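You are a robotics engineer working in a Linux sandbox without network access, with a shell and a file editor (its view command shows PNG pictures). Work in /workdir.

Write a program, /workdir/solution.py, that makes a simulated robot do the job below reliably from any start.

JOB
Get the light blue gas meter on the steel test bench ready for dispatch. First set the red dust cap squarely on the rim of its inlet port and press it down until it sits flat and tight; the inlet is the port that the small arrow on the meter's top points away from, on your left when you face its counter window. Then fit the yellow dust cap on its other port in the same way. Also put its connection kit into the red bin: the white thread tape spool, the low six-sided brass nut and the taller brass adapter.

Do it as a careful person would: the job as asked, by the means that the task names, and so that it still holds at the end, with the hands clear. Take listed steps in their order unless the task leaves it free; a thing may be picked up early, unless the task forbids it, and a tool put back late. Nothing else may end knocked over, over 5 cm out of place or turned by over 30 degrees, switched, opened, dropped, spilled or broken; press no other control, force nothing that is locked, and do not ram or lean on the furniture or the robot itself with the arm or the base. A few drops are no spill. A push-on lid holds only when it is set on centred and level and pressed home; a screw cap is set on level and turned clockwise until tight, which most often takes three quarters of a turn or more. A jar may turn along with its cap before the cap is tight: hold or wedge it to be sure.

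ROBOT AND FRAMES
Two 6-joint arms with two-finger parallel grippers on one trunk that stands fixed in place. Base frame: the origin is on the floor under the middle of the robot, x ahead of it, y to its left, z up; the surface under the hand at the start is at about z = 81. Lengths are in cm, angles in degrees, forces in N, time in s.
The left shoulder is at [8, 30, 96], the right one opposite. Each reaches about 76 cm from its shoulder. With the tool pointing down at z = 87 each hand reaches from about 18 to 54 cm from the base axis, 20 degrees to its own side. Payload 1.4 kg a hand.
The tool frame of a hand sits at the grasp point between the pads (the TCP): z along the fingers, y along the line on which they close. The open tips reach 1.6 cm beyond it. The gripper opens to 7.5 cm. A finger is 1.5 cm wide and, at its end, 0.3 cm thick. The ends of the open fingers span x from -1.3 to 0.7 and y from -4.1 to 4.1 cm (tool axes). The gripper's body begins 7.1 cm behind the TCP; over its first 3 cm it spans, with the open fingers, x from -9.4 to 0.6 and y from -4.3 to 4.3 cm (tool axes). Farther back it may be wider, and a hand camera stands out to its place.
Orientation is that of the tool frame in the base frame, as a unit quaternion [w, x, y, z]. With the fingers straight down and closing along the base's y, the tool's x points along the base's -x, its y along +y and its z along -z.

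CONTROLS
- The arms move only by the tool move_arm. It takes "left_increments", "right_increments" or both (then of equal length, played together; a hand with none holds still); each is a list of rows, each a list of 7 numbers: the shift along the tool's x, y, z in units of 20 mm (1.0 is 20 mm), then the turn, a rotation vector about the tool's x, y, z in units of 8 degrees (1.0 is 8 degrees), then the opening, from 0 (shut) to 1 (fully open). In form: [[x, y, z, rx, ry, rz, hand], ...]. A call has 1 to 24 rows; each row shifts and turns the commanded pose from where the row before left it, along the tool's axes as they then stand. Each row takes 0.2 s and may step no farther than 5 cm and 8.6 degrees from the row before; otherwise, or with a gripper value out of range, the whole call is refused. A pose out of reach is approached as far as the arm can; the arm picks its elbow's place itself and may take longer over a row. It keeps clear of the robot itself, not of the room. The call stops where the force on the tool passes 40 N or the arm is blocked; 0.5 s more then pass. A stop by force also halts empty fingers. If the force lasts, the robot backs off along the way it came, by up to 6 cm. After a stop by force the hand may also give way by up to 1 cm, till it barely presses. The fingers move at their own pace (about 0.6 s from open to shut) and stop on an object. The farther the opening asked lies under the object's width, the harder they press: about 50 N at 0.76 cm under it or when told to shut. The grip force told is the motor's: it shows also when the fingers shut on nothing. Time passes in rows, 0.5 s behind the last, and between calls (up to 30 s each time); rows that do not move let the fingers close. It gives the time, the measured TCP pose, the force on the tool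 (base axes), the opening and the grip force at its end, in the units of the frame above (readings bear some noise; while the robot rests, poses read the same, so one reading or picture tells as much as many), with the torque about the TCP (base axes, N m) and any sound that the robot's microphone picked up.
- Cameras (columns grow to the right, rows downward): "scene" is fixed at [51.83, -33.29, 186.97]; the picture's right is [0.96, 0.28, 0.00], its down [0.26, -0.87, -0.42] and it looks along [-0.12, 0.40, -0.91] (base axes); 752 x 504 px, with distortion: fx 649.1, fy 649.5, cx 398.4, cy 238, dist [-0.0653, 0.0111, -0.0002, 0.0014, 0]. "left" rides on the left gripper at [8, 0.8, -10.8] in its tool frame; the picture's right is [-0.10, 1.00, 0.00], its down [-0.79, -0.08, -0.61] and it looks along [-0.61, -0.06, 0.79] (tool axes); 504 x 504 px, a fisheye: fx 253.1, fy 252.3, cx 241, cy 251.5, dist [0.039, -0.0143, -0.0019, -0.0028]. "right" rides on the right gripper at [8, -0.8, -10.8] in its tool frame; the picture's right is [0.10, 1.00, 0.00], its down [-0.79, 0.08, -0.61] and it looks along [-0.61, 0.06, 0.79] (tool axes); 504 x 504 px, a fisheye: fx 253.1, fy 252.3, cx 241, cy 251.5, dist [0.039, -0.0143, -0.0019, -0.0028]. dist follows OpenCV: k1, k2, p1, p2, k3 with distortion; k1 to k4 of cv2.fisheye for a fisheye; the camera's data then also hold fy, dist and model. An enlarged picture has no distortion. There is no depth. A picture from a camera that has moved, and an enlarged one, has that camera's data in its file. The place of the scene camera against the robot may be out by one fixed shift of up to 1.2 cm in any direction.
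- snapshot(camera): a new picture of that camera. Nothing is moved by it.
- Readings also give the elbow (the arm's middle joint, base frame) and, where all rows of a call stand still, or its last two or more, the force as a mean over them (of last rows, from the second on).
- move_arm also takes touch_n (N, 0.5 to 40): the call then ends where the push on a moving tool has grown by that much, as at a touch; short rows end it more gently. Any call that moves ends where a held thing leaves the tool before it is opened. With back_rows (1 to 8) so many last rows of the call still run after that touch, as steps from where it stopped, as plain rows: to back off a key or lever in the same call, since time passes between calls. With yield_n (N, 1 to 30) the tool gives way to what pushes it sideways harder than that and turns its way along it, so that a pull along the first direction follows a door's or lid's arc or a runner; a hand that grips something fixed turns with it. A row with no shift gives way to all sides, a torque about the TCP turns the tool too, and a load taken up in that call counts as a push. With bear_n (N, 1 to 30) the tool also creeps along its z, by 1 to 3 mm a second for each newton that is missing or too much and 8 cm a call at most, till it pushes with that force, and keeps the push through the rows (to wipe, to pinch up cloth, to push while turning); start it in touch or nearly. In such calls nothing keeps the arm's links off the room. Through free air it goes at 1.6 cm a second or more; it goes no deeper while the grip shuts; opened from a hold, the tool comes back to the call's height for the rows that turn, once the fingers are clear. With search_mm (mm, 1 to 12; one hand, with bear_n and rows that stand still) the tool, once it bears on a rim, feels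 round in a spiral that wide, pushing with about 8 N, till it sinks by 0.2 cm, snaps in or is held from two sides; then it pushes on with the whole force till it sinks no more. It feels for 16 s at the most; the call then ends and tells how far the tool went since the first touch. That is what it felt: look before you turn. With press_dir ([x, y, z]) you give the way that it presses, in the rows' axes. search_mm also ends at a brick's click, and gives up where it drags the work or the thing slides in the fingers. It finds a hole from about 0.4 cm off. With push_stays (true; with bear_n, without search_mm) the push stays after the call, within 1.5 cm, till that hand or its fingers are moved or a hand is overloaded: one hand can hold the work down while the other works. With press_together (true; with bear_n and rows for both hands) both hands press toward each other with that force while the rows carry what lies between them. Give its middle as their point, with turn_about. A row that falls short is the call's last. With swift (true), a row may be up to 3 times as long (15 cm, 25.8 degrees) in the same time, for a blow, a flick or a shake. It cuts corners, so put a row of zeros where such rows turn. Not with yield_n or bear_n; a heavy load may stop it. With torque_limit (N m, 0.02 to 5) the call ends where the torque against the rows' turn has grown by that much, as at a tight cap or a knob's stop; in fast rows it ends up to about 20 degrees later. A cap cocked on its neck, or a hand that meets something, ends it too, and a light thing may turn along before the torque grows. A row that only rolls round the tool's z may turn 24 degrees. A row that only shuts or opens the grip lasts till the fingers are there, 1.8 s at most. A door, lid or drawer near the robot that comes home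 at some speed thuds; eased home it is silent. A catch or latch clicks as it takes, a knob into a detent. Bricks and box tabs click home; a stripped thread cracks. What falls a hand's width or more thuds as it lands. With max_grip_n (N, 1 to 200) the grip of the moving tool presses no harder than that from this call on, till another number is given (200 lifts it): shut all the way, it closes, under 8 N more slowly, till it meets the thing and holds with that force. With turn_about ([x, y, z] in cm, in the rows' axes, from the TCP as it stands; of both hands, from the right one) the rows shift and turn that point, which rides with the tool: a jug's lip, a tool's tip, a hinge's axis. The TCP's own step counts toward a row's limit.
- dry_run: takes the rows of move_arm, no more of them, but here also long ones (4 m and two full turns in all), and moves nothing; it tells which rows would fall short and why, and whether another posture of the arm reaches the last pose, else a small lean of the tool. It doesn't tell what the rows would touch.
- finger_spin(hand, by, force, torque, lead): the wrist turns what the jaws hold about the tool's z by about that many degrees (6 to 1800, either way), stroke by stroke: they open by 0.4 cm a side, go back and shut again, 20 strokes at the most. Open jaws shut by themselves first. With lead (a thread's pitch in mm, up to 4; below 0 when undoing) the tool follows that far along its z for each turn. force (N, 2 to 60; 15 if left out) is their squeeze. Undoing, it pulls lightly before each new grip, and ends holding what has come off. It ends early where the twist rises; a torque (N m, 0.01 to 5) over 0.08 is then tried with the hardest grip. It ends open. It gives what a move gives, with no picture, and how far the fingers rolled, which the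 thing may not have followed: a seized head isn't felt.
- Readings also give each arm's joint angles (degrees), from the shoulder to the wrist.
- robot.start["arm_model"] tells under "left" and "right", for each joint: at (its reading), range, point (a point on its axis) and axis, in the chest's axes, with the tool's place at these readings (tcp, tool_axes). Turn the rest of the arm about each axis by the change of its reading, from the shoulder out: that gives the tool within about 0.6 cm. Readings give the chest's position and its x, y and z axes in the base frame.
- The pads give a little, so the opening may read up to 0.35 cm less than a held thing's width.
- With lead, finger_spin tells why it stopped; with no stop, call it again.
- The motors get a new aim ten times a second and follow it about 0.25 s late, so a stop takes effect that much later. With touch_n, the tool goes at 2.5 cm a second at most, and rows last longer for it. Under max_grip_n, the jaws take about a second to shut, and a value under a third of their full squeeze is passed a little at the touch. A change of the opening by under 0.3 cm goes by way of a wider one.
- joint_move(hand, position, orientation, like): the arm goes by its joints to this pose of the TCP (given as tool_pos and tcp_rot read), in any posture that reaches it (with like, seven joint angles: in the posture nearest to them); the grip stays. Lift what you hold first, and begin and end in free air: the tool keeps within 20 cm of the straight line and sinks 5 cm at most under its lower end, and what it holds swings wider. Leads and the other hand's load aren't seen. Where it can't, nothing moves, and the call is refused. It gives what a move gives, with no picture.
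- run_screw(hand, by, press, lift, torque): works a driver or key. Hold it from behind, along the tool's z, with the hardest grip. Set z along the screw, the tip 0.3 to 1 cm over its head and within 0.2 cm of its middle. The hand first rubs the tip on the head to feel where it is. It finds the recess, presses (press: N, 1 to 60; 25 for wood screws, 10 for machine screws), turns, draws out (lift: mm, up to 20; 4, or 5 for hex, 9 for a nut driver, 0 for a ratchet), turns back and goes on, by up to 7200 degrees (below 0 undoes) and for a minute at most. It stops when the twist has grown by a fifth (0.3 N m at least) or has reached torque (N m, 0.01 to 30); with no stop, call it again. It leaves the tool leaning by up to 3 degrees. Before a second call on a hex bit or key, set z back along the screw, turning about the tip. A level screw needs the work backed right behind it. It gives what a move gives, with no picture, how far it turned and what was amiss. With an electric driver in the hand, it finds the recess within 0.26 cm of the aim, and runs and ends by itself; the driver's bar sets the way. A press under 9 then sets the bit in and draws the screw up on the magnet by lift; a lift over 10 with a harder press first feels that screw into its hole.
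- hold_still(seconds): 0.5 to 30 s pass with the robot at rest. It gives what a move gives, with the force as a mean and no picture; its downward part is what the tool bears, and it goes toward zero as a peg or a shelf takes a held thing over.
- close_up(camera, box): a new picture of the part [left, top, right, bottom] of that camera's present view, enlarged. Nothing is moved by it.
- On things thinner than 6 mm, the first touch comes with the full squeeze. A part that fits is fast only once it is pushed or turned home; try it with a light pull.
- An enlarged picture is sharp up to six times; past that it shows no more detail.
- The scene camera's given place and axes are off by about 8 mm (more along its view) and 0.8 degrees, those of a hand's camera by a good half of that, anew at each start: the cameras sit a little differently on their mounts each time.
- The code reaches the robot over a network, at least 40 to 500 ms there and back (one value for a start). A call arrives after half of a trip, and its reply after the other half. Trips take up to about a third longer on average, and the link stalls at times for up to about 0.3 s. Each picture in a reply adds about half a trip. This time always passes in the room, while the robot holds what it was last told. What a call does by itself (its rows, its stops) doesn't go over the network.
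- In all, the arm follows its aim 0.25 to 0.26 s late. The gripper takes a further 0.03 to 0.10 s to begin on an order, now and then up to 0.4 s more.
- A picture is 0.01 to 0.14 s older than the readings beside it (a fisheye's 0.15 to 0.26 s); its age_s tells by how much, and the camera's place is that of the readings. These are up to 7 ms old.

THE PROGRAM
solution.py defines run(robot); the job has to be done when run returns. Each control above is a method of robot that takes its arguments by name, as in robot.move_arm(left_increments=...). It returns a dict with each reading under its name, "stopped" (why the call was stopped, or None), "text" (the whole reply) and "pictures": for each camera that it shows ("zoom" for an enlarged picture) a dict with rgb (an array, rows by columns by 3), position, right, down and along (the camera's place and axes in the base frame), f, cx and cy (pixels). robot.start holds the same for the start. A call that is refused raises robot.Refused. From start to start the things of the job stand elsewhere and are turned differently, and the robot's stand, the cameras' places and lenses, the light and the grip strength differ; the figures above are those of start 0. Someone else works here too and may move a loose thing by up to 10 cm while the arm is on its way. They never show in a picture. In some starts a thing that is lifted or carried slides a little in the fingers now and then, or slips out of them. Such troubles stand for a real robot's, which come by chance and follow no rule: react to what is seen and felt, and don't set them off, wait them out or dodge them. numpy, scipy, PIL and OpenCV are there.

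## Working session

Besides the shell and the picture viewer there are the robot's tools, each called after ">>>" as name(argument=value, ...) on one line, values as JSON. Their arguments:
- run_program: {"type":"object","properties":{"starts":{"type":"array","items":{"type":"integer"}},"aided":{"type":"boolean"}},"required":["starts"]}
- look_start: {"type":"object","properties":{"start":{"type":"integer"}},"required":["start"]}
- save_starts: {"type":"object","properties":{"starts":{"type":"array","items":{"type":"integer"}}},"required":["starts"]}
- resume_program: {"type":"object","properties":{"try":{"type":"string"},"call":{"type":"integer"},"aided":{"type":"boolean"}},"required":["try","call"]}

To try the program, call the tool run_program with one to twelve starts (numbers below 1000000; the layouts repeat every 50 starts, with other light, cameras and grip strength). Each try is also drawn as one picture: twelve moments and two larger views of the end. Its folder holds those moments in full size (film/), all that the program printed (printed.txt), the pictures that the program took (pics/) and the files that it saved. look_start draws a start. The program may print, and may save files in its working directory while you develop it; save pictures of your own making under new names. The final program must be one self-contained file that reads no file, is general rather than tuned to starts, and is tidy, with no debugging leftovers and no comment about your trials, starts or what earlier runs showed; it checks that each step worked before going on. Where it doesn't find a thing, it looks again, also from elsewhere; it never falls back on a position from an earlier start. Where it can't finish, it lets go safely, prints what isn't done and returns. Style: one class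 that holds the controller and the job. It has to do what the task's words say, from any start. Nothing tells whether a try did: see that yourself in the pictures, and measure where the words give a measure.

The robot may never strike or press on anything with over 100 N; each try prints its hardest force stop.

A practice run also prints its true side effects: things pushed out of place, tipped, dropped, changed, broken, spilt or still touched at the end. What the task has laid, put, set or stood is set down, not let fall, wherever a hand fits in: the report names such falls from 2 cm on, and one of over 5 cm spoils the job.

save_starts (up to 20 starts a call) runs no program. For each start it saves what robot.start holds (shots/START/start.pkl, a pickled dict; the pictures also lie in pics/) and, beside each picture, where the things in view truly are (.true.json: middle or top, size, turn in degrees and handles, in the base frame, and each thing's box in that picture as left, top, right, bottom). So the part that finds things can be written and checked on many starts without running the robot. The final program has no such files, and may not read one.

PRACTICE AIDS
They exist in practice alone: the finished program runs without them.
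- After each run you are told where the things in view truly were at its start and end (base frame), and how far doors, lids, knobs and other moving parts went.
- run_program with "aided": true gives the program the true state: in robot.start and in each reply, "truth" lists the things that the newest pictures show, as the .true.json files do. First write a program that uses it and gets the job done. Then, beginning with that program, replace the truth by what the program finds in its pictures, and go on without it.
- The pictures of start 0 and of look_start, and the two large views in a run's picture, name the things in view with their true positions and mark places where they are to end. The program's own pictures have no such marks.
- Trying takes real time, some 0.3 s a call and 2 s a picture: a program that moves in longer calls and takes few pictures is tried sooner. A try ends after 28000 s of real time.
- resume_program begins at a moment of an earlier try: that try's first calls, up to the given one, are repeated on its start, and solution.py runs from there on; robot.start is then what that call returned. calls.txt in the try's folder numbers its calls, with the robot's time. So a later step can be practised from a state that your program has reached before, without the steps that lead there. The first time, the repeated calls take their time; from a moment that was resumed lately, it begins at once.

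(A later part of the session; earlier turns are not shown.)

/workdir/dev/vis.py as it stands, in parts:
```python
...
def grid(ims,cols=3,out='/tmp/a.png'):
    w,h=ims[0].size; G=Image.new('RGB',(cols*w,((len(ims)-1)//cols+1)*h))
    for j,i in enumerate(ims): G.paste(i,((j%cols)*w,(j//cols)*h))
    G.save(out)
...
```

View /workdir/runs/013_start4/film.png

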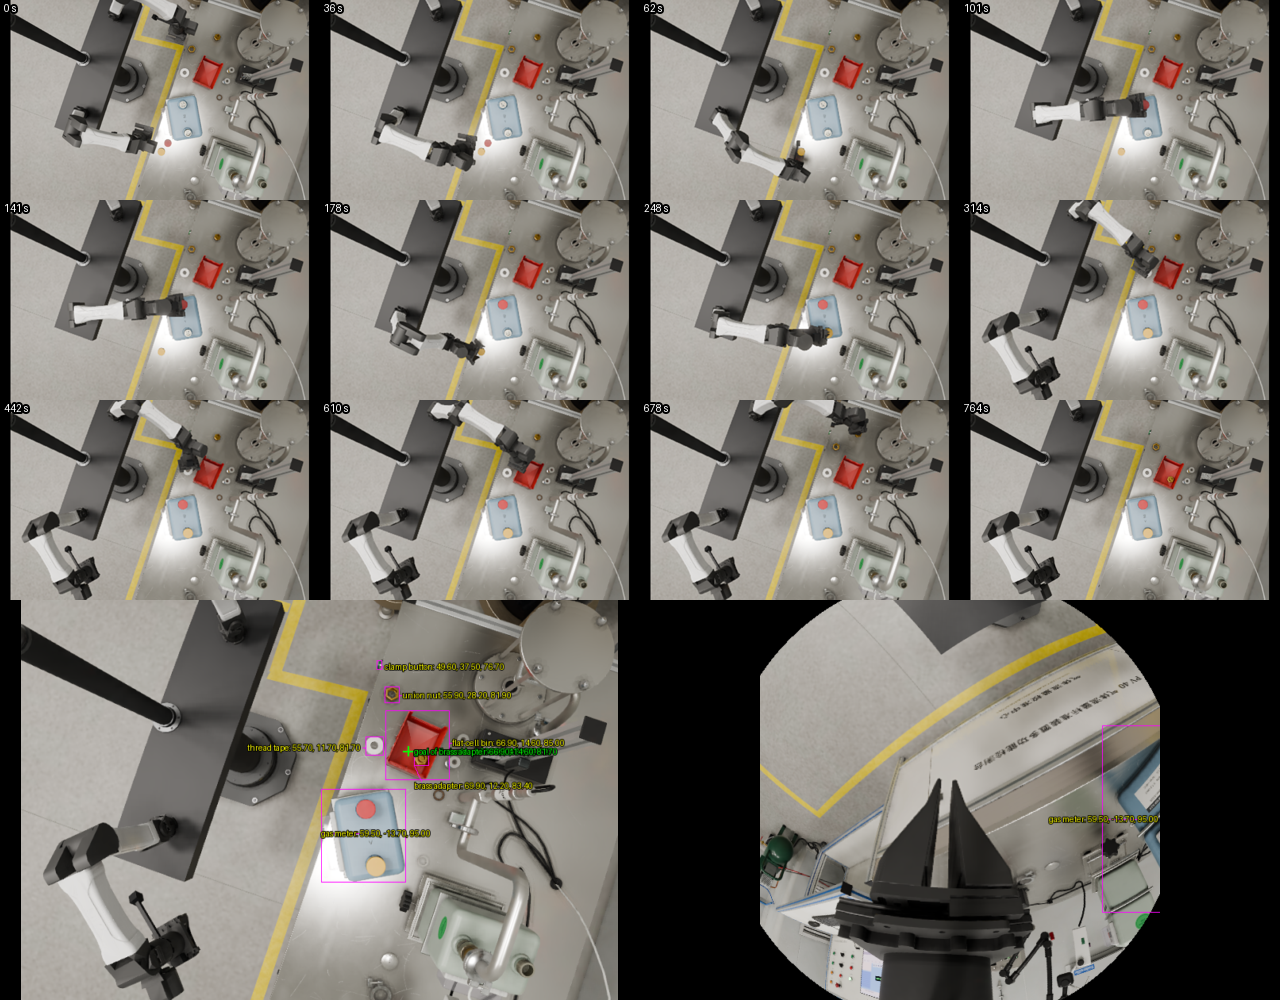

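```bash
cd /workdir; grep -v "skew\|best\|creep" runs/013_start0/log.txt | cut -c1-150 | sed -n 1,125p
```

```text
[2 6] travel l at [23.33 47.32 98.93] tilt 0 hd 45 op 7.48
[4 12] travel r at [ 23.55 -46.97  98.95] tilt 0 hd -44 op 7.5
[6 12] mount {'left': array([-0.05, -0.06,  0.41]), 'right': array([0.06, 0.25, 0.75])} {'scene': array([0.94, 0.99, 1.08], dtype=float32), 'right': a
[6 12] == survey ['meter', 'bin', 'red cap', 'yellow cap', 'tape', 'nut', 'adapter']
[7 14] travel l at [23.31 47.31 98.92] tilt 0 hd 45 op 7.48
[8 15] travel r at [ 23.52 -46.99  98.95] tilt 0 hd -45 op 7.5
[10 15]   fit#0 meter scene [ 50.6   -4.6  105.37] yaw 16 lean [-0.1 -0.1] sup 0.90 shown 1.0 err [-0.96  0.87 -0.2 ] tyaw 16.0 ttilt 0
[10 15]      arrow 0.57
[11 15]   fit#1 bin scene [57.84 17.84 79.72] yaw -0 lean [ 0.  -0.2] sup 0.45 shown 1.0 err [-1.16  1.84 -1.28] tyaw 0.0 ttilt 0
[12 15]   fit#2 red cap scene [ 46.99 -24.82  80.63] yaw 0 lean [0. 0.] sup 0.83 shown 1.0 err [-1.01  1.18 -0.37] tyaw -90.0 ttilt 0
[13 15]   fit#3 yellow cap scene [41.41 30.8  81.98] yaw 0 lean [0. 0.] sup 0.40 shown 1.0 err [-6.59 56.8   0.98] tyaw -90.0 ttilt 0
[14 15]   fit#4 yellow cap scene [51.31 35.38 81.  ] yaw -0 lean [0. 0.] sup 0.35 shown 1.0 err [ 3.31 61.38 -0.  ] tyaw -90.0 ttilt 0
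[15 15]   fit#5 yellow cap scene [64.68 69.6  81.29] yaw 0 lean [0. 0.] sup 0.19 shown 1.0 err [16.68 95.6   0.29] tyaw -90.0 ttilt 0
[16 15]   fit#6 yellow cap scene [ 45.01 -30.82  80.86] yaw -0 lean [ 0. -0.] sup 0.63 shown 0.6 err [-0.99  1.18 -0.14] tyaw -90.0 ttilt 0
[17 15]   fit#7 tape scene [44.1  14.21 80.86] yaw 0 lean [-0. -0.] sup 0.71 shown 1.0 err [-1.    1.11 -0.14] tyaw 47.0 ttilt 0
[18 15]   fit#8 nut scene [41.19 32.1  80.77] yaw 17 lean [-0.  0.] sup 0.71 shown 1.0 err [-1.01  1.2  -0.23] tyaw -73.0 ttilt 0
[19 15]   fit#9 adapter scene [41.44 31.   82.07] yaw 17 lean [-0. -0.] sup 0.30 shown 1.0 err [-10.86  -3.     1.07] tyaw -51.0 ttilt 0
[20 15]   fit#10 adapter scene [51.31 34.35 82.03] yaw 38 lean [0. 0.] sup 0.76 shown 1.0 err [-0.99  0.35  1.03] tyaw -51.0 ttilt 0
[21 27] travel l at [ 32.77  32.15 104.53] tilt 19 hd 0 op 7.48
[23 27]   fit#11 yellow cap hand [52.72 32.65 78.45] yaw -0 lean [0.4 0.4] sup 0.37 shown 1.0 err [ 4.72 58.65 -2.55] tyaw -90.0 ttilt 0
[24 27]   fit#12 yellow cap hand [40.97 29.63 80.55] yaw 0 lean [ 0.5 -0.2] sup 0.43 shown 1.0 err [-7.03 55.63 -0.45] tyaw -90.0 ttilt 0
[25 27]   fit#13 yellow cap hand [69.69 26.18 79.48] yaw 0 lean [0.9 0.7] sup 0.31 shown 1.0 err [21.69 52.18 -1.52] tyaw -90.0 ttilt 0
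[26 27]   fit#14 yellow cap hand [37.02 36.24 78.46] yaw 0 lean [0.3 0.8] sup 0.16 shown 1.0 err [-10.98  62.24  -2.54] tyaw -90.0 ttilt 0
[27 33] travel l at [23.21 46.9  99.25] tilt 1 hd 44 op 7.48
[28 34] travel r at [ 23.46 -46.97  98.97] tilt 0 hd -45 op 7.5
[28 34] == fetch_cap red cap inlet
[28 34] == locate meter right
[30 43] travel r at [ 43.13  -8.41 116.93] tilt 47 hd 29 op 7.5
[31 43]   fit#15 meter hand [ 52.87  -4.99 105.68] yaw 15 lean [-1.4  1.2] sup 0.63 shown 1.0 err [1.31 0.48 0.11] tyaw 16.0 ttilt 0
[31 43]      arrow 0.28
[31 43] == locate red cap right
[33 51] travel r at [ 38.76 -26.56  96.01] tilt 33 hd 17 op 7.5
[34 51]   fit#16 red cap hand [ 47.71 -26.52  81.21] yaw -0 lean [ 1.1 -0.5] sup 0.86 shown 1.0 err [-0.29 -0.52  0.21] tyaw -90.0 ttilt 0
[35 51] edge 40.12336781157608
[35 51] == pick right red cap
[36 55] travel r at [ 47.18 -26.39  89.36] tilt 50 hd 5 op 6.66
[37 55]   fit#18 red cap hand [ 48.02 -25.7   81.35] yaw 1 lean [-0.6  0.7] sup 0.82 shown 1.0 err [0.02 0.3  0.35] tyaw -90.0 ttilt 0
[40 60] fingers r at [ 47.25 -25.82  82.99] tilt 50 hd 10 op 4.16
[41 62] == seat right inlet
[41 62] == locate meter right
[43 72] travel r at [ 45.78  -8.6  117.1 ] tilt 48 hd 28 op 4.16
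[44 72]   fit#19 meter hand [ 51.84  -5.18 105.83] yaw 15 lean [ 0.1 -0.4] sup 0.76 shown 1.0 err [0.28 0.29 0.26] tyaw 16.0 ttilt 0
[44 72]      arrow 0.25
[45 72]   fit#20 red cap hand [ 46.23  -8.26 115.42] yaw 27 lean [ 0.9 -2.6] sup 0.54 shown 1.0 err [0.03 0.34 0.62] tyaw -72.0 ttilt 3
[45 72]   grip [0.99 0.08 1.44] [-0.79 -0.   -0.61]
[46 76] travel r at [ 45.54  -7.24 113.49] tilt 50 hd 31 op 4.16
[47 76]   fit#21 port hand [ 45.48  -6.89 105.99] yaw 15 lean [-0.4 -0.7] sup 0.69 shown 1.0 err [0.17 0.37 0.42] tyaw 16.0 ttilt 0
[47 76]   fit#22 thread hand [ 45.46  -6.9  106.  ] yaw 15 lean [-0.3 -0.8] sup 0.75 shown 1.0 err [0.15 0.36 0.43] tyaw 16.0 ttilt 0
[50 79]   fit#23 red cap hand [ 45.63  -6.93 110.15] yaw 30 lean [0.3 0.7] sup 0.54 shown 1.0 err [0.03 0.17 0.55] tyaw -68.0 ttilt 1
[50 79]   grip [1.   0.05 1.43] [-0.79  0.01 -0.62]
[51 79]   fit#24 port hand [ 45.59  -7.06 105.98] yaw 15 lean [-0.3 -0.3] sup 0.65 shown 1.0 err [0.28 0.2  0.41] tyaw 16.0 ttilt 0
[51 79]   fit#25 thread hand [ 45.57  -7.07 105.99] yaw 15 lean [-0.1 -0.5] sup 0.69 shown 1.0 err [0.26 0.18 0.42] tyaw 16.0 ttilt 0
[70 98] fingers r at [ 44.96  -7.51 109.9 ] tilt 50 hd 32 op 5.58
[71 101] == press right red cap inlet
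      heard: snap
done: red cap on the inlet
[82 118] == fetch_cap yellow cap outlet
[82 118] == locate meter right
[83 120] travel r at [ 44.64  -8.7  117.51] tilt 48 hd 29 op 0.84
[84 120]   fit#26 meter hand [ 52.35  -5.27 105.72] yaw 15 lean [-0.   1.1] sup 0.59 shown 1.0 err [0.79 0.19 0.15] tyaw 16.0 ttilt 0
[84 120]      arrow 0.08
[84 120] == locate yellow cap left
[86 129] travel r at [ 23.19 -47.02  98.93] tilt 2 hd -43 op 0.84
[88 136] travel l at [ 26.57  26.48 104.89] tilt 26 hd 9 op 7.48
[89 136]   fit#27 yellow cap hand [43.21 30.77 76.98] yaw -0 lean [ 1.1 -0.6] sup 0.38 shown 1.0 err [ -2.19  38.17 -30.62] tyaw -68.0 ttilt 0
[91 136]   fit#28 yellow cap hand [41.59 30.59 78.63] yaw -0 lean [ 1.  -0.6] sup 0.43 shown 1.0 err [ -3.81  37.99 -28.97] tyaw -68.0 ttilt 0
[92 136]   fit#29 yellow cap hand [51.29 33.56 78.84] yaw 0 lean [0.6 0.5] sup 0.29 shown 1.0 err [  5.89  40.96 -28.76] tyaw -68.0 ttilt 0
[93 136]   fit#30 yellow cap hand [36.11 40.9  76.19] yaw 0 lean [0.8 1.3] sup 0.29 shown 1.0 err [ -9.29  48.3  -31.41] tyaw -68.0 ttilt 0
[94 136]   fit#31 yellow cap hand [65.43 25.4  81.02] yaw -0 lean [ 0.9 -1.4] sup 0.32 shown 1.0 err [ 20.03  32.8  -26.58] tyaw -68.0 ttilt 0
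[94 136] == survey ['yellow cap']
[96 145] travel l at [23.03 46.77 99.05] tilt 1 hd 45 op 7.48
[97 146] travel r at [ 23.11 -46.96  98.9 ] tilt 2 hd -43 op 0.84
[99 146]   fit#32 yellow cap scene [41.37 30.99 81.74] yaw -0 lean [-0.  0.] sup 0.42 shown 1.0 err [-4.63 62.99  0.74] tyaw -90.0 ttilt 0
[100 146]   fit#33 yellow cap scene [51.31 35.41 80.96] yaw 0 lean [0. 0.] sup 0.35 shown 1.0 err [ 5.31 67.41 -0.04] tyaw -90.0 ttilt 0
[101 146]   fit#34 yellow cap scene [49.21 69.41 81.53] yaw -0 lean [-0.  0.] sup 0.18 shown 1.0 err [  3.21 101.41   0.53] tyaw -90.0 ttilt 0
[102 146]   fit#35 yellow cap scene [64.61 69.5  81.42] yaw -0 lean [ 0. -0.] sup 0.19 shown 1.0 err [ 18.61 101.5    0.42] tyaw -90.0 ttilt 0
[103 149] travel l at [23.04 46.79 99.06] tilt 1 hd 45 op 7.48
[104 150] travel r at [ 23.1  -46.96  98.9 ] tilt 2 hd -43 op 0.84
[106 158] travel l at [ 29.16  22.6  105.08] tilt 25 hd 32 op 7.48
[107 158]   fit#36 yellow cap hand [41.62 31.58 78.36] yaw -0 lean [ 1.8 -1.7] sup 0.37 shown 1.0 err [ -3.78  38.98 -29.24] tyaw -68.0 ttilt 0
[109 158]   fit#37 yellow cap hand [41.28 31.4  78.74] yaw -0 lean [ 1.3 -0.3] sup 0.33 shown 1.0 err [ -4.12  38.8  -28.86] tyaw -68.0 ttilt 0
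[110 158]   fit#38 yellow cap hand [51.91 34.83 78.14] yaw -0 lean [-1.8  1.3] sup 0.38 shown 1.0 err [  6.51  42.23 -29.46] tyaw -68.0 ttilt 0
[111 158]   fit#39 yellow cap hand [34.2  48.31 81.65] yaw -0 lean [0.6 0. ] sup 0.17 shown 1.0 err [-11.2   55.71 -25.95] tyaw -68.0 ttilt 0
[112 158]   fit#40 yellow cap hand [62.09 26.2  83.56] yaw 0 lean [-0.2 -0.1] sup 0.29 shown 1.0 err [ 16.69  33.6  -24.04] tyaw -68.0 ttilt 0
[112 158] == survey ['yellow cap']
[114 168] travel l at [23.03 47.07 99.25] tilt 1 hd 45 op 7.48
[115 169] travel r at [ 23.07 -46.97  98.87] tilt 2 hd -43 op 0.84
[117 169]   fit#41 yellow cap scene [41.32 31.27 81.32] yaw 0 lean [0. 0.] sup 0.43 shown 1.0 err [-4.68 63.27  0.32] tyaw -90.0 ttilt 0
[118 169]   fit#42 yellow cap scene [51.31 35.38 81.  ] yaw 0 lean [0. 0.] sup 0.33 shown 1.0 err [ 5.31 67.38 -0.  ] tyaw -90.0 ttilt 0
[119 169]   fit#43 yellow cap scene [49.28 69.04 80.18] yaw 0 lean [ 0. -0.] sup 0.20 shown 1.0 err [  3.28 101.04  -0.82] tyaw -90.0 ttilt 0
[120 169]   fit#44 yellow cap scene [64.65 69.27 81.68] yaw -0 lean [-0.  0.] sup 0.19 shown 1.0 err [ 18.65 101.27   0.68] tyaw -90.0 ttilt 0
[121 172] travel l at [23.02 47.07 99.24] tilt 1 hd 45 op 7.48
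[122 173] travel r at [ 23.06 -46.96  98.88] tilt 2 hd -43 op 0.84
[123 177] travel l at [ 27.86  37.73 105.48] tilt 26 hd -27 op 7.48
[124 177]   fit#45 yellow cap hand [42.82 28.51 79.65] yaw 0 lean [-3.3 -0.2] sup 0.44 shown 1.0 err [-3.18 60.51 -1.35] tyaw -90.0 ttilt 0
[124 177] == pick left yellow cap
[125 184] travel l at [42.82 28.71 87.85] tilt 64 hd -64 op 6.72
[126 184]   fit#46 yellow cap hand [42.52 28.4  80.69] yaw 1 lean [1.6 0.7] sup 0.43 shown 1.0 err [ -2.88  35.8  -26.91] tyaw -68.0 ttilt 0
[132 191] fingers l at [41.57 28.94 82.29] tilt 66 hd -65 op 3.73
[137 212] travel l at [ 44.94 -23.99  92.  ] tilt 66 hd -17 op 3.72
[137 212] == put left
[145 222] fingers l at [ 45.31 -23.83  82.15] tilt 66 hd -16 op 4.61
[146 225] == locate yellow cap right
[150 246] travel l at [23.37 47.23 99.3 ] tilt 1 hd 46 op 4.61
[151 252] travel r at [ 38.24 -26.54  95.99] tilt 33 hd 18 op 0.84
[152 252]   fit#47 yellow cap hand [ 43.98 -23.47  80.33] yaw -0 lean [ 1.  -1.1] sup 0.39 shown 1.0 err [-2.02  8.53 -0.67] tyaw -90.0 ttilt 0
[154 252]   fit#48 yellow cap hand [ 43.55 -23.84  79.1 ] yaw -0 lean [ 1.7 -1.5] sup 0.47 shown 1.0 err [-2.45  8.16 -1.9 ] tyaw -90.0 ttilt 0
[155 252]   fit#49 yellow cap hand [ 45.65 -31.89  81.3 ] yaw -0 lean [ 0.6 -0.2] sup 0.86 shown 1.0 err [-0.35  0.11  0.3 ] tyaw -90.0 ttilt 0
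[155 252] == pick right yellow cap
[156 258] travel r at [ 45.1  -31.48  89.1 ] tilt 63 hd 1 op 6.69
[157 258]   fit#50 yellow cap hand [ 45.9  -32.08  81.43] yaw 0 lean [-0.2 -0.5] sup 0.85 shown 1.0 err [-0.1  -0.08  0.43] tyaw -90.0 ttilt 0
[160 263] fingers r at [ 45.21 -32.    82.79] tilt 63 hd -0 op 4.2
[161 267] == seat right outlet
[161 267] == locate meter right
[163 276] travel r at [ 45.29  -9.2  117.07] tilt 47 hd 28 op 4.2
[164 276]   fit#51 meter hand [ 52.06  -4.86 105.75] yaw 16 lean [-0.6  0.7] sup 0.58 shown 1.0 err [0.5  0.6  0.18] tyaw 16.0 ttilt 0
[164 276]      arrow 0.04
[165 276]   fit#52 yellow cap hand [ 45.6   -9.   115.61] yaw 25 lean [  7.5 -13.8] sup 0.87 shown 1.0 err [-0.    0.3   1.01] tyaw -62.0 ttilt 16
[165 276]   grip [0.95 0.04 1.19] [-0.9   0.02 -0.44]
[166 282] travel r at [ 57.91  -3.6  113.13] tilt 62 hd 57 op 4.2
[167 282]   fit#53 port hand [ 58.43  -3.14 105.96] yaw 16 lean [-1.   1.7] sup 0.35 shown 1.0 err [0.62 0.53 0.39] tyaw 16.0 ttilt 0
[167 282]   fit#54 thread hand [ 58.03  -3.61 106.1 ] yaw 16 lean [0.7 0.4] sup 0.52 shown 1.0 err [0.23 0.06 0.53] tyaw 16.0 ttilt 0
[171 286]   fit#55 yellow cap hand [ 58.21  -3.42 110.3 ] yaw 55 lean [-0.5  0. ] sup 0.81 shown 1.0 err [0.11 0.18 0.6 ] tyaw -33.0 ttilt 1
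[171 286]   grip [0.94 0.05 1.21] [-0.9   0.01 -0.44]
[172 286]   fit#56 port hand [ 57.98  -3.51 106.12] yaw 16 lean [-0.4 -0. ] sup 0.62 shown 1.0 err [0.17 0.16 0.55] tyaw 16.0 ttilt 0
```

```bash
cd /workdir; awk '/== stow tape/{p=1} p' runs/013_start1/log.txt | grep -v "best\|== \|fit.* bin" | cut -c1-150 | head -60; echo; grep -B7 "missed the adapter" runs/013_start[135]/log.txt | cut -c11-170 | grep -v best
```

```text
[127 193] travel r at [ 23.23 -47.1   98.77] tilt 2 hd -45 op 0.84
[129 201] travel l at [ 56.08  27.23 100.28] tilt 26 hd -3 op 7.52
[134 213] travel l at [45.19 26.15 93.59] tilt 25 hd -5 op 7.52
[135 213]   fit#33 tape hand [50.57 25.98 78.9 ] yaw -0 lean [ 0.1 -3.1] sup 0.77 shown 1.0 err [ 0.57 -0.22 -2.1 ] tyaw 50.0 ttilt 0
[135 213]      skew [-0.3 -2.9  0.2] -> [51.31 26.   79.19]
[136 217] travel l at [50.83 25.88 87.46] tilt 35 hd -5 op 7.52
[137 217]   fit#34 tape hand [51.62 26.27 79.2 ] yaw -0 lean [ 0.  -0.5] sup 0.77 shown 1.0 err [ 1.62  0.07 -1.8 ] tyaw 50.0 ttilt 0
[137 217]      skew [-0.3 -3.2  0.2] -> [51.67 26.27 79.2 ]
[138 219]   creep 1 l at [51.13 26.29 84.12] tilt 35 hd -5 op 7.52 miss [-0.   -0.02  0.09] lead [-0.2  0.7  0.  -0.  -0.1 -0.4]
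[144 224]   creep 6 l at [51.   26.3  81.68] tilt 34 hd -5 op 7.51 miss [-0.13 -0.01  0.65] lead [-0.2  3.  -0.2 -3.6  0.1 -0.4]
tape into the bin: stopped in row 1 (left hand): the force on the tool passed its limit at 40 N (the readings are from after the stop); the commanded 
[146 227] fingers l at [51.56 26.49 81.72] tilt 35 hd -5 op 7.02
[147 229]   creep 1 l at [51.28 26.47 87.34] tilt 35 hd -5 op 7.02 miss [-0.28 -0.02 -0.38] lead [-0.  -0.4 -1.2  0.7 -0.1  0. ]
[149 235] travel l at [56.36 26.57 97.45] tilt 26 hd -3 op 7.02
[151 242] travel l at [46.48 25.93 90.79] tilt 25 hd -5 op 7.02
[152 242]   fit#36 tape hand [50.19 25.86 79.28] yaw -0 lean [ 0.1 -0.2] sup 0.76 shown 1.0 err [ 1.29 -0.14 -1.72] tyaw 36.0 ttilt 0
[152 242]      skew [-0.4 -3.3  0.2] -> [50.21 25.88 79.29]
[153 246] travel l at [49.28 25.81 86.66] tilt 41 hd -5 op 7.5
[154 246]   fit#37 tape hand [50.7  26.02 79.2 ] yaw 0 lean [-0.1 -0. ] sup 0.84 shown 1.0 err [ 1.8   0.02 -1.8 ] tyaw 36.0 ttilt 0
[154 246]      skew [-0.4 -3.3  0. ] -> [50.7  26.02 79.2 ]
[157 250]   creep 3 l at [50.09 26.09 83.88] tilt 43 hd -5 op 7.5 miss [ 0.    0.02 -0.09] lead [-0.2  0.8 -0.9 -0.1  0.1 -0.4]
[163 256]   creep 6 l at [49.97 26.07 81.42] tilt 42 hd -5 op 7.5 miss [-0.12 -0.    0.45] lead [-0.2  2.9 -1.4 -3.  -0.3 -0.4]
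[164 258] fingers l at [51.3  25.85 81.43] tilt 44 hd -5 op 0.0
tape into the bin: the fingers missed the tape
[165 260] fingers l at [51.31 25.79 81.37] tilt 44 hd -6 op 1.51
[166 262]   creep 1 l at [51.16 25.82 87.16] tilt 44 hd -6 op 1.52 miss [-0.15  0.03 -0.21] lead [-0.1 -0.4 -1.   0.5  0.4 -0.2]
[168 269] travel l at [59.13 26.56 99.  ] tilt 34 hd -3 op 1.52
[170 275] travel l at [45.58 25.73 90.82] tilt 25 hd -5 op 1.52
[171 275]   fit#39 tape hand [48.86 26.21 79.26] yaw 0 lean [ 0.2 -0.1] sup 0.75 shown 1.0 err [ 1.36 -0.09 -1.74] tyaw 36.0 ttilt 0
[171 275]      skew [-0.5 -3.4 -0. ] -> [48.87 26.23 79.27]
[172 279] travel l at [47.92 26.12 86.7 ] tilt 42 hd -5 op 7.42
[173 279]   fit#40 tape hand [49.33 26.37 79.22] yaw 0 lean [ 0. -0.] sup 0.80 shown 1.0 err [ 1.83  0.07 -1.78] tyaw 36.0 ttilt 0
[173 279]      skew [-0.5 -3.4 -0. ] -> [49.33 26.37 79.22]
[177 284]   creep 4 l at [48.7  26.41 83.9 ] tilt 43 hd -5 op 7.42 miss [-0.02 -0.01 -0.09] lead [-0.4  0.8 -1.  -0.3 -0.  -0.8]
[183 290]   creep 6 l at [48.78 26.43 81.41] tilt 43 hd -5 op 7.42 miss [0.06 0.01 0.42] lead [-0.4  2.8 -1.3 -2.4 -0.3 -0.7]
[184 292] fingers l at [50.36 26.28 81.63] tilt 46 hd -5 op 0.01
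tape into the bin: the fingers missed the tape
[185 293] fingers l at [50.34 26.28 81.6 ] tilt 46 hd -5 op 1.48
[186 296]   creep 1 l at [49.95 26.3  87.39] tilt 45 hd -5 op 1.48 miss [-0.39  0.02 -0.21] lead [-0.3 -0.2 -0.9  0.2  0.2 -0.6]
[188 303] travel l at [59.3  26.7  99.12] tilt 35 hd -3 op 1.48
[191 310] travel l at [44.14 25.98 90.77] tilt 26 hd -4 op 1.48
[192 310]   fit#42 tape hand [48.05 25.38 79.26] yaw 0 lean [ 0.1 -0.1] sup 0.73 shown 1.0 err [ 1.35 -0.12 -1.74] tyaw 19.0 ttilt 0
[192 310]      skew [-0.6 -3.5 -0. ] -> [48.06 25.39 79.27]
[193 314] travel l at [47.24 25.33 86.83] tilt 42 hd -5 op 7.46
[194 314]   fit#43 tape hand [48.53 25.43 79.2 ] yaw 0 lean [-0.2  0. ] sup 0.77 shown 1.0 err [ 1.83 -0.07 -1.8 ] tyaw 19.0 ttilt 0
[194 314]      skew [-0.5 -3.5 -0.2] -> [48.53 25.41 79.2 ]
[195 317]   creep 1 l at [47.8  25.39 84.  ] tilt 43 hd -5 op 7.46 miss [-0.12 -0.08  0.03] lead [-0.4  0.7  0.  -0.4 -0.  -0.8]
[201 322]   creep 6 l at [47.81 25.5  81.44] tilt 42 hd -5 op 7.46 miss [-0.11  0.03  0.47] lead [-0.4  3.  -1.1 -2.9 -0.6 -0.9]
tape into the bin: stopped in row 1 (left hand): the force on the tool passed its limit at 40 N (the readings are from after the stop); the commanded 
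[203 325] fingers l at [48.09 25.57 81.45] tilt 43 hd -5 op 7.51
[204 327]   creep 1 l at [47.91 25.58 87.2 ] tilt 42 hd -5 op 7.52 miss [-0.18  0.01 -0.25] lead [ 0.1 -0.6 -0.7  0.3  0.1  0. ]
NOT DONE: tape into the bin
[206 335] travel l at [59.3  26.8  98.99] tilt 34 hd -2 op 7.52
[208 340] travel l at [47.59 47.14 92.8 ] tilt 25 hd 23 op 7.52
[209 340]   fit#45 nut hand [53.95 49.9  79.17] yaw 54 lean [-0.6  0.3] sup 0.73 shown 1.0 err [ 1.65  0.1  -1.83] tyaw -156.0 ttilt 0
[209 340]      skew [-0.3 -3.2 -0.1] -> [53.93 49.81 79.15]
[210 345] travel l at [53.31 49.75 87.67] tilt 42 hd -5 op 6.52
[211 345]   fit#46 nut hand [54.24 49.03 79.42] yaw 54 lean [1.1 1.2] sup 0.55 shown 1.0 err [ 1.94 -0.77 -1.58] tyaw -156.0 ttilt 0
[211 345]      skew [-0.4 -2.6  0.5] -> [54.15 49.1  79.4 ]
[213 348]   creep 2 l at [53.53 49.19 84.19] tilt 43 hd -5 op 6.52 miss [-0.01  0.03 -0.08] lead [-0.1 -0.2  0.3 -0.9 -0.2  0.2]

tart1/log.txt-[266 442] travel l at [55.64 41.56 89.38] tilt 41 hd 14 op 4.81
tart1/log.txt-[267 442]   fit#55 adapter hand [56.72 42.55 79.38] yaw 6 lean [-1.2 -0.9] sup 0.76 shown 1.0 err [ 1.62  0.45 -1.62] tyaw 158.0 ttilt 0
tart1/log.txt-[267 442]      skew [ 0.6 -3.5  0.8] -> [56.79 42.43 79.38]
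tart1/log.txt-[268 444]   creep 1 l at [56.13 42.17 86.94] tilt 43 hd 15 op 4.81 miss [-0.07 -0.1   0.14] lead [-0.3  0.8  0.1 -0.9  0.4 -0.1]
tart1/log.txt-[273 448]   creep 5 l at [56.16 42.18 83.71] tilt 43 hd 15 op 4.81 miss [-0.04 -0.09 -0.09] lead [-0.  -0.6 -0.8 -0.1  0.1  0.1]
tart1/log.txt-[274 450] fingers l at [56.54 42.23 84.04] tilt 43 hd 15 op 0.04
tart1/log.txt:adapter into the bin: the fingers missed the adapter

tart3/log.txt-[301 542] travel l at [45.68 48.36 91.74] tilt 30 hd 29 op 4.82
tart3/log.txt-[302 542]   fit#68 adapter hand [46.17 49.03 80.67] yaw -9 lean [-0.  -0.1] sup 0.83 shown 1.0 err [ 0.57  0.33 -0.33] tyaw 141.0 ttilt 0
tart3/log.txt-[302 542]      skew [-2.2 -0.8  0.1] -> [46.19 49.03 80.67]
tart3/log.txt-[303 544]   creep 1 l at [45.82 48.85 88.25] tilt 30 hd 30 op 4.82 miss [0.05 0.07 0.07] lead [-0.2  0.7  0.5 -0.9  0.2  0.8]
tart3/log.txt-[304 546]   creep 1 l at [45.66 48.74 85.2 ] tilt 30 hd 30 op 4.82 miss [-0.11 -0.04  0.02] lead [-0.2  1.  -0.1 -0.4 -0.1  0.1]
tart3/log.txt-[305 548] fingers l at [45.54 48.69 84.85] tilt 30 hd 30 op 0.0
tart3/log.txt:adapter into the bin: the fingers missed the adapter

tart5/log.txt-[406 689] travel l at [68.   25.99 92.68] tilt 43 hd -20 op 4.78
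tart5/log.txt-[407 689]   fit#98 adapter hand [68.76 25.7  80.98] yaw 50 lean [-0.1  0. ] sup 0.71 shown 1.0 err [ 1.16 -0.2  -0.02] tyaw 21.0 ttilt 0
tart5/log.txt-[407 689]      skew [ 0.7 -0.2 -1.2] -> [68.75 25.7  80.98]
tart5/log.txt-[409 693]   creep 2 l at [68.24 26.09 88.17] tilt 43 hd -20 op 4.78 miss [ 0.07  0.06 -0.25] lead [-0.1  2.1 -2.   0.7  0.4 -0.5]
tart5/log.txt-[415 700]   creep 6 l at [68.2  25.94 85.56] tilt 43 hd -20 op 4.78 miss [ 0.03 -0.09  0.14] lead [ 0.   1.9 -1.8  0.5  0.4 -0.4]
tart5/log.txt-[416 702] fingers l at [68.75 25.87 86.39] tilt 45 hd -21 op 0.01
tart5/log.txt:adapter into the bin: the fingers missed the adapter
```

```bash
cd /workdir; grep -v "skew" runs/013_start2/log.txt | cut -c1-150 | awk '/== fetch_cap/{p=1} /== stow/{p=0} p' | grep -v "== locate\|arrow" | head -90
```

```text
[27 30] == fetch_cap red cap inlet
[29 38] travel r at [ 53.69  -6.42 117.96] tilt 62 hd 26 op 7.49
[30 38]   fit#16 meter hand [ 62.86  -2.02 103.75] yaw -179 lean [ 2.5 -1.3] sup 0.73 shown 1.0 err [ 0.63 -0.72 -1.82] tyaw -179.0 ttilt 0
[31 44] travel r at [ 49.33 -27.47  93.83] tilt 27 hd 2 op 7.49
[32 44]   fit#17 red cap hand [ 52.71 -26.5   80.39] yaw -0 lean [ 1.8 -0.9] sup 0.80 shown 1.0 err [-0.29 -0.5  -0.61] tyaw -90.0 ttilt 0
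[33 44] edge 45.183842363250385
[33 44] == pick right red cap
[33 44]   best red cap score 0.10
[35 52] travel r at [ 52.36 -25.72  90.9 ] tilt 85 hd -25 op 6.71
[36 52]   fit#19 red cap hand [ 53.55 -26.35  79.8 ] yaw 1 lean [ 2.8 -1.7] sup 0.84 shown 1.0 err [ 0.55 -0.35 -1.2 ] tyaw -90.0 ttilt 0
[36 52]   best red cap score -0.17
[37 54] travel r at [ 52.95 -25.48  89.57] tilt 83 hd -25 op 6.71
[38 54]   fit#20 red cap hand [ 53.76 -26.05  79.84] yaw -1 lean [ 0.1 -0. ] sup 0.78 shown 1.0 err [ 0.76 -0.05 -1.16] tyaw -90.0 ttilt 0
[38 54]   best red cap score -0.10
[39 56]   creep 1 r at [ 52.96 -25.59  83.61] tilt 82 hd -25 op 6.71 miss [-0.08  0.11 -0.23] lead [-0.4  0.3 -0.3 -0.6 -0.4 -0.6]
[40 57]   creep 1 r at [ 52.97 -25.72  80.83] tilt 82 hd -25 op 6.71 miss [-0.07 -0.02 -0.01] lead [-0.4  0.6 -0.5 -0.7 -0.3 -0.4]
[41 59] fingers r at [ 53.05 -25.72  80.8 ] tilt 83 hd -25 op 4.19
[42 61]   creep 1 r at [ 53.02 -25.8   86.57] tilt 83 hd -25 op 4.19 miss [-0.03 -0.08 -0.23] lead [-0.3 -0.8  0.3  0.5 -0.3 -0.2]
[42 61] == seat right inlet
[44 72] travel r at [ 54.44  -4.79 115.7 ] tilt 62 hd 26 op 4.19
[45 72]   fit#21 meter hand [ 63.09  -1.03 104.28] yaw 180 lean [ 0.3 -0.3] sup 0.73 shown 1.0 err [ 0.86  0.27 -1.29] tyaw -179.0 ttilt 0
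[46 72]   fit#22 red cap hand [ 54.67  -4.5  114.4 ] yaw 26 lean [  8.1 -16.6] sup 0.71 shown 1.0 err [ 0.57 -0.1  -0.2 ] tyaw -40.0 ttilt 19
[46 72]   grip [0.98 0.11 1.03] [-0.98 -0.07 -0.2 ]
red cap on the inlet: there is no room for the hand at the inlet
[46 72] == recover
[47 75]   creep 1 r at [ 54.45  -4.77 117.73] tilt 63 hd 26 op 4.19 miss [0.01 0.02 0.03] lead [ 0.1  0.2  0.1 -0.  -0.5 -0.1]
[47 75]   best bench score 0.97
[49 85] travel r at [ 55.46 -23.53  90.76] tilt 80 hd -9 op 4.19
[49 85] == put right
[50 86]   creep 1 r at [ 55.37 -23.8   91.39] tilt 82 hd -10 op 4.19 miss [-0.01  0.08  0.02] lead [-0.3 -1.   0.3  0.2  0.5  0.1]
[52 89]   creep 2 r at [ 55.31 -23.72  85.28] tilt 81 hd -10 op 4.19 miss [-0.07  0.16 -0.09] lead [-0.1 -0.3 -0.2 -0.7 -0.3 -0.2]
[53 91]   creep 1 r at [ 55.5  -23.89  82.06] tilt 81 hd -10 op 4.19 miss [ 0.12 -0.01 -0.01] lead [-0.2  0.4  0.  -1.2 -0.   0.1]
[54 92] fingers r at [ 55.59 -23.94  82.18] tilt 82 hd -10 op 5.08
[55 95]   creep 1 r at [ 55.61 -23.85  92.87] tilt 82 hd -10 op 5.08 miss [ 0.02  0.09 -0.31] lead [-0.2 -1.1 -0.5  0.9 -0.  -0.1]
[55 95] == fetch_cap red cap inlet
[57 104] travel r at [ 54.47  -4.3  115.74] tilt 63 hd 26 op 5.08
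[58 104]   fit#23 meter hand [ 63.08  -1.04 104.3 ] yaw 180 lean [ 0.  -0.4] sup 0.75 shown 1.0 err [ 0.85  0.26 -1.27] tyaw -179.0 ttilt 0
[59 109] travel r at [ 51.78 -22.99  93.3 ] tilt 27 hd 7 op 5.08
[60 109]   fit#24 red cap hand [ 55.34 -24.4   80.61] yaw 0 lean [0.7 0.3] sup 0.84 shown 1.0 err [-0.06 -0.3  -0.39] tyaw -75.0 ttilt 0
[60 109] == pick right red cap
[60 109]   best red cap score 0.31
[62 117] travel r at [ 54.7  -24.07  90.84] tilt 85 hd -10 op 6.71
[63 117]   fit#25 red cap hand [ 55.92 -23.54  79.88] yaw 0 lean [-1.7  0.2] sup 0.28 shown 1.0 err [ 0.52  0.56 -1.12] tyaw -75.0 ttilt 0
red cap on the inlet: the red cap is no longer where it was
[63 117] == recover
[64 119] fingers r at [ 54.69 -24.06  90.91] tilt 85 hd -10 op 7.5
[65 121]   creep 1 r at [ 54.69 -24.09  96.62] tilt 85 hd -10 op 7.5 miss [ 0.   -0.03 -0.29] lead [ 0.1 -0.9 -0.6  0.8  0.3  0. ]
[65 121] == fetch_cap red cap inlet
[67 130] travel r at [ 54.49  -4.33 115.84] tilt 63 hd 26 op 7.5
[68 130]   fit#26 meter hand [ 63.09  -0.93 104.35] yaw -180 lean [-0.1 -0.2] sup 0.74 shown 1.0 err [ 0.86  0.37 -1.22] tyaw -179.0 ttilt 0
[69 135] travel r at [ 51.04 -23.39  92.85] tilt 27 hd 7 op 7.5
[70 135]   fit#27 red cap hand [ 55.41 -24.31  80.51] yaw 0 lean [0.4 0.5] sup 0.83 shown 1.0 err [ 0.01 -0.21 -0.49] tyaw -75.0 ttilt 0
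[70 135] == pick right red cap
[70 135]   best red cap score 0.21
[72 143] travel r at [ 54.7  -24.14  90.83] tilt 85 hd -10 op 6.68
[73 143]   fit#28 red cap hand [ 56.36 -23.68  79.65] yaw 0 lean [-0.5 -0.1] sup 0.83 shown 1.0 err [ 0.96  0.42 -1.35] tyaw -75.0 ttilt 0
red cap on the inlet: there is no room for the hand at the red cap
[73 143] == recover
[74 145] fingers r at [ 54.65 -24.13  90.78] tilt 86 hd -10 op 7.49
[75 147]   creep 1 r at [ 54.61 -24.07  96.55] tilt 85 hd -9 op 7.49 miss [-0.04  0.06 -0.23] lead [ 0.1 -0.6 -0.4  0.2  0.4  0.1]
[75 147] == fetch_cap red cap inlet
[77 156] travel r at [ 54.54  -4.5  115.91] tilt 63 hd 26 op 7.49
[78 156]   fit#29 meter hand [ 63.11  -0.88 104.37] yaw -179 lean [ 0.1 -0.2] sup 0.77 shown 1.0 err [ 0.88  0.42 -1.2 ] tyaw -179.0 ttilt 0
[79 161] travel r at [ 51.68 -23.03  91.81] tilt 27 hd 8 op 7.49
[80 161]   fit#30 red cap hand [ 55.41 -24.26  80.48] yaw 1 lean [0.1 0.4] sup 0.83 shown 1.0 err [ 0.01 -0.16 -0.52] tyaw -75.0 ttilt 0
[80 161] == pick right red cap
[80 161]   best red cap score 0.18
[82 169] travel r at [ 54.77 -24.04  90.71] tilt 85 hd -10 op 6.71
[83 169]   fit#31 red cap hand [ 56.34 -23.76  79.66] yaw 1 lean [-0.1 -0.1] sup 0.82 shown 1.0 err [ 0.94  0.34 -1.34] tyaw -75.0 ttilt 0
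red cap on the inlet: there is no room for the hand at the red cap
[83 169] == recover
[84 171] fingers r at [ 54.77 -24.02  90.7 ] tilt 85 hd -10 op 7.52
[85 173]   creep 1 r at [ 54.7  -24.15  96.34] tilt 85 hd -10 op 7.52 miss [-0.07 -0.13 -0.36] lead [ 0.2 -0.9 -0.7  0.8  0.2 -0.1]
NOT DONE: red cap on the inlet
[85 173] == fetch_cap yellow cap outlet
[87 182] travel r at [ 54.5   -4.4  115.82] tilt 62 hd 27 op 7.52
[88 182]   fit#32 meter hand [ 63.13  -0.87 104.34] yaw -179 lean [-0.  -0.2] sup 0.75 shown 1.0 err [ 0.9   0.43 -1.23] tyaw -179.0 ttilt 0
[89 189] travel r at [ 47.08 -32.79  93.21] tilt 26 hd -5 op 7.52
[90 189]   fit#33 yellow cap hand [ 50.85 -31.98  80.71] yaw 0 lean [0.1 0.4] sup 0.84 shown 1.0 err [-0.15  0.02 -0.29] tyaw -90.0 ttilt 0
[90 189] == pick right yellow cap
[90 189]   best yellow cap score 2.00
[91 194] travel r at [ 49.92 -31.99  87.74] tilt 59 hd -0 op 6.68
[92 194]   fit#34 yellow cap hand [ 51.49 -31.58  79.83] yaw 0 lean [-0.5  0.6] sup 0.78 shown 1.0 err [ 0.49  0.42 -1.17] tyaw -90.0 ttilt 0
[92 194]   best yellow cap score 1.98
[93 196]   creep 1 r at [ 50.57 -31.54  84.29] tilt 60 hd 0 op 6.68 miss [-0.13  0.09 -0.04] lead [ 0.1  0.6  0.3 -0.9 -0.3  0.4]
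[94 198]   creep 1 r at [ 50.61 -31.63  81.25] tilt 60 hd -0 op 6.68 miss [-0.09  0.   -0.08] lead [-0.2  0.5  0.  -0.4  0.2  0.2]
[95 199] fingers r at [ 50.65 -31.65  81.23] tilt 60 hd -0 op 4.18
[96 201]   creep 1 r at [ 50.55 -31.7   86.99] tilt 60 hd -1 op 4.18 miss [-0.1  -0.05 -0.24] lead [-0.2 -0.7 -0.8  0.9 -0.3 -0.1]
[96 201] == seat right outlet
[98 210] travel r at [ 54.52  -4.21 115.88] tilt 62 hd 27 op 4.18
```

```bash
cd /workdir; for i in 0 1 2 3 4 5; do grep mount runs/013_start$i/log.txt | cut -c1-100; grep " grip " runs/013_start$i/log.txt | head -2; done; grep -B3 "did not arrive" runs/013_start[25]/log.txt | cut -c11-150 | head -40; cat /tmp/t7.py; ls runs/013_start1/pics | head -12
```

```text
[6 12] mount {'left': array([-0.05, -0.06,  0.41]), 'right': array([0.06, 0.25, 0.75])} {'scene': ar
[45 72]   grip [0.99 0.08 1.44] [-0.79 -0.   -0.61]
[50 79]   grip [1.   0.05 1.43] [-0.79  0.01 -0.62]
[6 12] mount {'left': array([0., 0., 0.]), 'right': array([0., 0., 0.])} {'scene': array([0.98, 0.99
[38 60]   grip [0.93 0.08 1.5 ] [-0.82 -0.   -0.57]
[44 68]   grip [0.93 0.07 1.52] [-0.83 -0.   -0.56]
[6 12] mount {'left': array([-0.17,  0.15, -0.09]), 'right': array([-0.12,  0.03,  0.69])} {'scene':
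[46 72]   grip [0.98 0.11 1.03] [-0.98 -0.07 -0.2 ]
[100 210]   grip [0.91 0.12 1.68] [-0.84 -0.07 -0.53]
[6 12] mount {'left': array([0., 0., 0.]), 'right': array([-0.07, -0.43,  0.2 ])} {'scene': array([0
[51 84]   grip [ 0.84 -0.    1.52] [-0.88  0.02 -0.47]
[60 95]   grip [ 0.85 -0.02  1.54] [-0.88  0.04 -0.47]
[6 12] mount {'left': array([0.05, 0.2 , 0.17]), 'right': array([-0.24,  0.49,  0.88])} {'scene': ar
[59 98]   grip [ 1.09 -0.03  1.55] [-0.83  0.03 -0.56]
[65 106]   grip [ 1.09 -0.02  1.55] [-0.83  0.04 -0.56]
[6 13] mount {'left': array([-0.55,  0.11,  0.66]), 'right': array([ 0.4 , -0.11,  0.28])} {'scene':
[58 108]   grip [0.82 0.07 1.61] [-0.89 -0.01 -0.45]
[65 118]   grip [0.81 0.06 1.62] [-0.89 -0.01 -0.46]
tart2/log.txt-[144 277]   creep 1 r at [ 55.29  -1.78 111.43] tilt 55 hd 35 op 2.34 miss [-0.76 -0.46 -1.77] lead [-0.1 -2.3  3.9 -6.1 -0.3 
tart2/log.txt-[144 277] == fetch_cap yellow cap outlet
tart2/log.txt-[144 277] == locate meter right
tart2/log.txt:yellow cap on the outlet: the arm did not arrive

tart2/log.txt-[146 280] fingers r at [ 54.75  -4.09 114.82] tilt 57 hd 27 op 3.86
tart2/log.txt-[146 280] == fetch_cap yellow cap outlet
tart2/log.txt-[146 280] == locate meter right
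tart2/log.txt:yellow cap on the outlet: the arm did not arrive

tart2/log.txt-[172 340] == stow tape
tart2/log.txt-[172 340] == locate bin left
tart2/log.txt-[174 351] travel r at [ 23.27 -46.82  98.72] tilt 4 hd -47 op 4.04
tart2/log.txt:tape into the bin: the arm did not arrive

tart2/log.txt-[259 507] fingers l at [58.83 40.16 82.57] tilt 40 hd -35 op 4.32
tart2/log.txt-[260 509]   creep 1 l at [58.77 40.09 87.74] tilt 39 hd -35 op 4.32 miss [-0.06 -0.07 -0.83] lead [-0.2 -2.2  1.4 -1.4 -0.2  0
tart2/log.txt-[260 509] == locate bin left
tart2/log.txt:nut into the bin: the arm did not arrive

tart5/log.txt-[200 320] fingers l at [48.56 10.64 82.71] tilt 38 hd -25 op 5.09
tart5/log.txt-[201 322]   creep 1 l at [48.36 10.84 88.23] tilt 38 hd -25 op 5.09 miss [-0.2   0.2  -0.48] lead [ 0.  -0.5 -1.3  1.   0.2  0
tart5/log.txt-[201 322] == locate bin left
tart5/log.txt:tape into the bin: the arm did not arrive

tart5/log.txt-[212 349]   creep 1 l at [51.01 12.23 93.1 ] tilt 37 hd -50 op 6.01 miss [ 0.1  -0.08 -0.61] lead [ 0.1 -1.5  0.1  0.1 -0.1  0
tart5/log.txt-[212 349] == stow tape
tart5/log.txt-[212 349] == locate bin left
tart5/log.txt:tape into the bin: the arm did not arrive

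tart5/log.txt-[324 567] travel l at [ 58.23  14.81 100.17] tilt 34 hd -15 op 4.29
tart5/log.txt-[325 567]   fit#58 bin hand [64.43 13.45 80.36] yaw -10 lean [0.2 1.1] sup 0.45 shown 1.0 err [ 1.93 -0.05 -0.64] tyaw -9.0 tt
tart5/log.txt-[325 567]   best bin score 0.35
tart5/log.txt:nut into the bin: the arm did not arrive
tart5/log.txt-[326 571] == recover
tart5/log.txt-[326 571]   best bench score 0.98
tart5/log.txt:while getting clear: the arm did not arrive
import sys,time; sys.path.insert(0,'/workdir/dev')
from vis import *
import os; os.chdir('/workdir/dev')
from reach import layout
def tool_pose(r,h):
    w,x,y,z=r[h+'_tcp_rot']; return np.array(r[h+'_tool_pos']),Rotation.from_quat([x,y,z,w]).as_matrix()
A=[]
for i in range(20):
    S=pickle.load(open(f'../shots/{i}/start.pkl','rb')); T=layout(i); txt=f'{i:2d} '
    for h in SIDE:
        v=make_view(S['pictures'][h]); p,R=tool_pose(S,h); v.eye=R.T@(v.eye-p); v.axes=R.T@v.axes
        m=mount_error(v,v.rgb.mean(-1),S[h+'_opening']); txt+=f'{v.eye} {m} '
        if m.any(): A.append(m*[1,SIDE[h],1])
    v=make_view(S['pictures']['scene']); v.rgb*=white_balance(v.rgb)
    caps=sorted([t for k,t in T.items() if 'dust' in k],key=lambda t:-t['centre'][0])
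    for k,t,lev in (('meter',T['gas meter'],105.5),('bin',T['flat-cell bin'],81),('red cap',caps[0],81),('yellow cap',caps[-1],81),('tape',T['thread tape'],81),('nut',T['union nut'],81),('adapter',T['brass adapter'],81)):
        P=spots(v,SHAPES[k],lev,6); d=[length(p[:2]-t['centre'][:2]) for p in P]; j=np.argmin(d)
        txt+=f' {k[:3]} {j if d[j]<(8 if k in("meter","bin") else 4) else "-"}/{len(P)} {d[j]:.0f}'
    print(txt)
print(np.mean(A,0),np.std(A,0),len(A))
000_left.json
000_left.png
000_right.json
000_right.png
000_scene.json
000_scene.png
007_right.json
007_right.png
008_left.json
008_left.png
011_scene.json
011_scene.png
```

```bash
cd /workdir; cat > /tmp/m1.py <<'E'
import sys; sys.path.insert(0,'/workdir/dev')
from vis import *
ims=[]
for run,h in (('013_start1','left'),('013_start1','right'),('013_start3','left'),('012_start17','right'),('013_start4','right'),('013_start2','left')):
    f=sorted(glob.glob(f'/workdir/runs/{run}/pics/00[1-9]_{h}.png'))[0]
    im=Image.open(f).convert('RGB').crop((130,190,370,350)).resize((480,320),Image.BICUBIC); ims.append(im)
grid(ims,3)
E
python /tmp/m1.py
```

```text
(no output)
```

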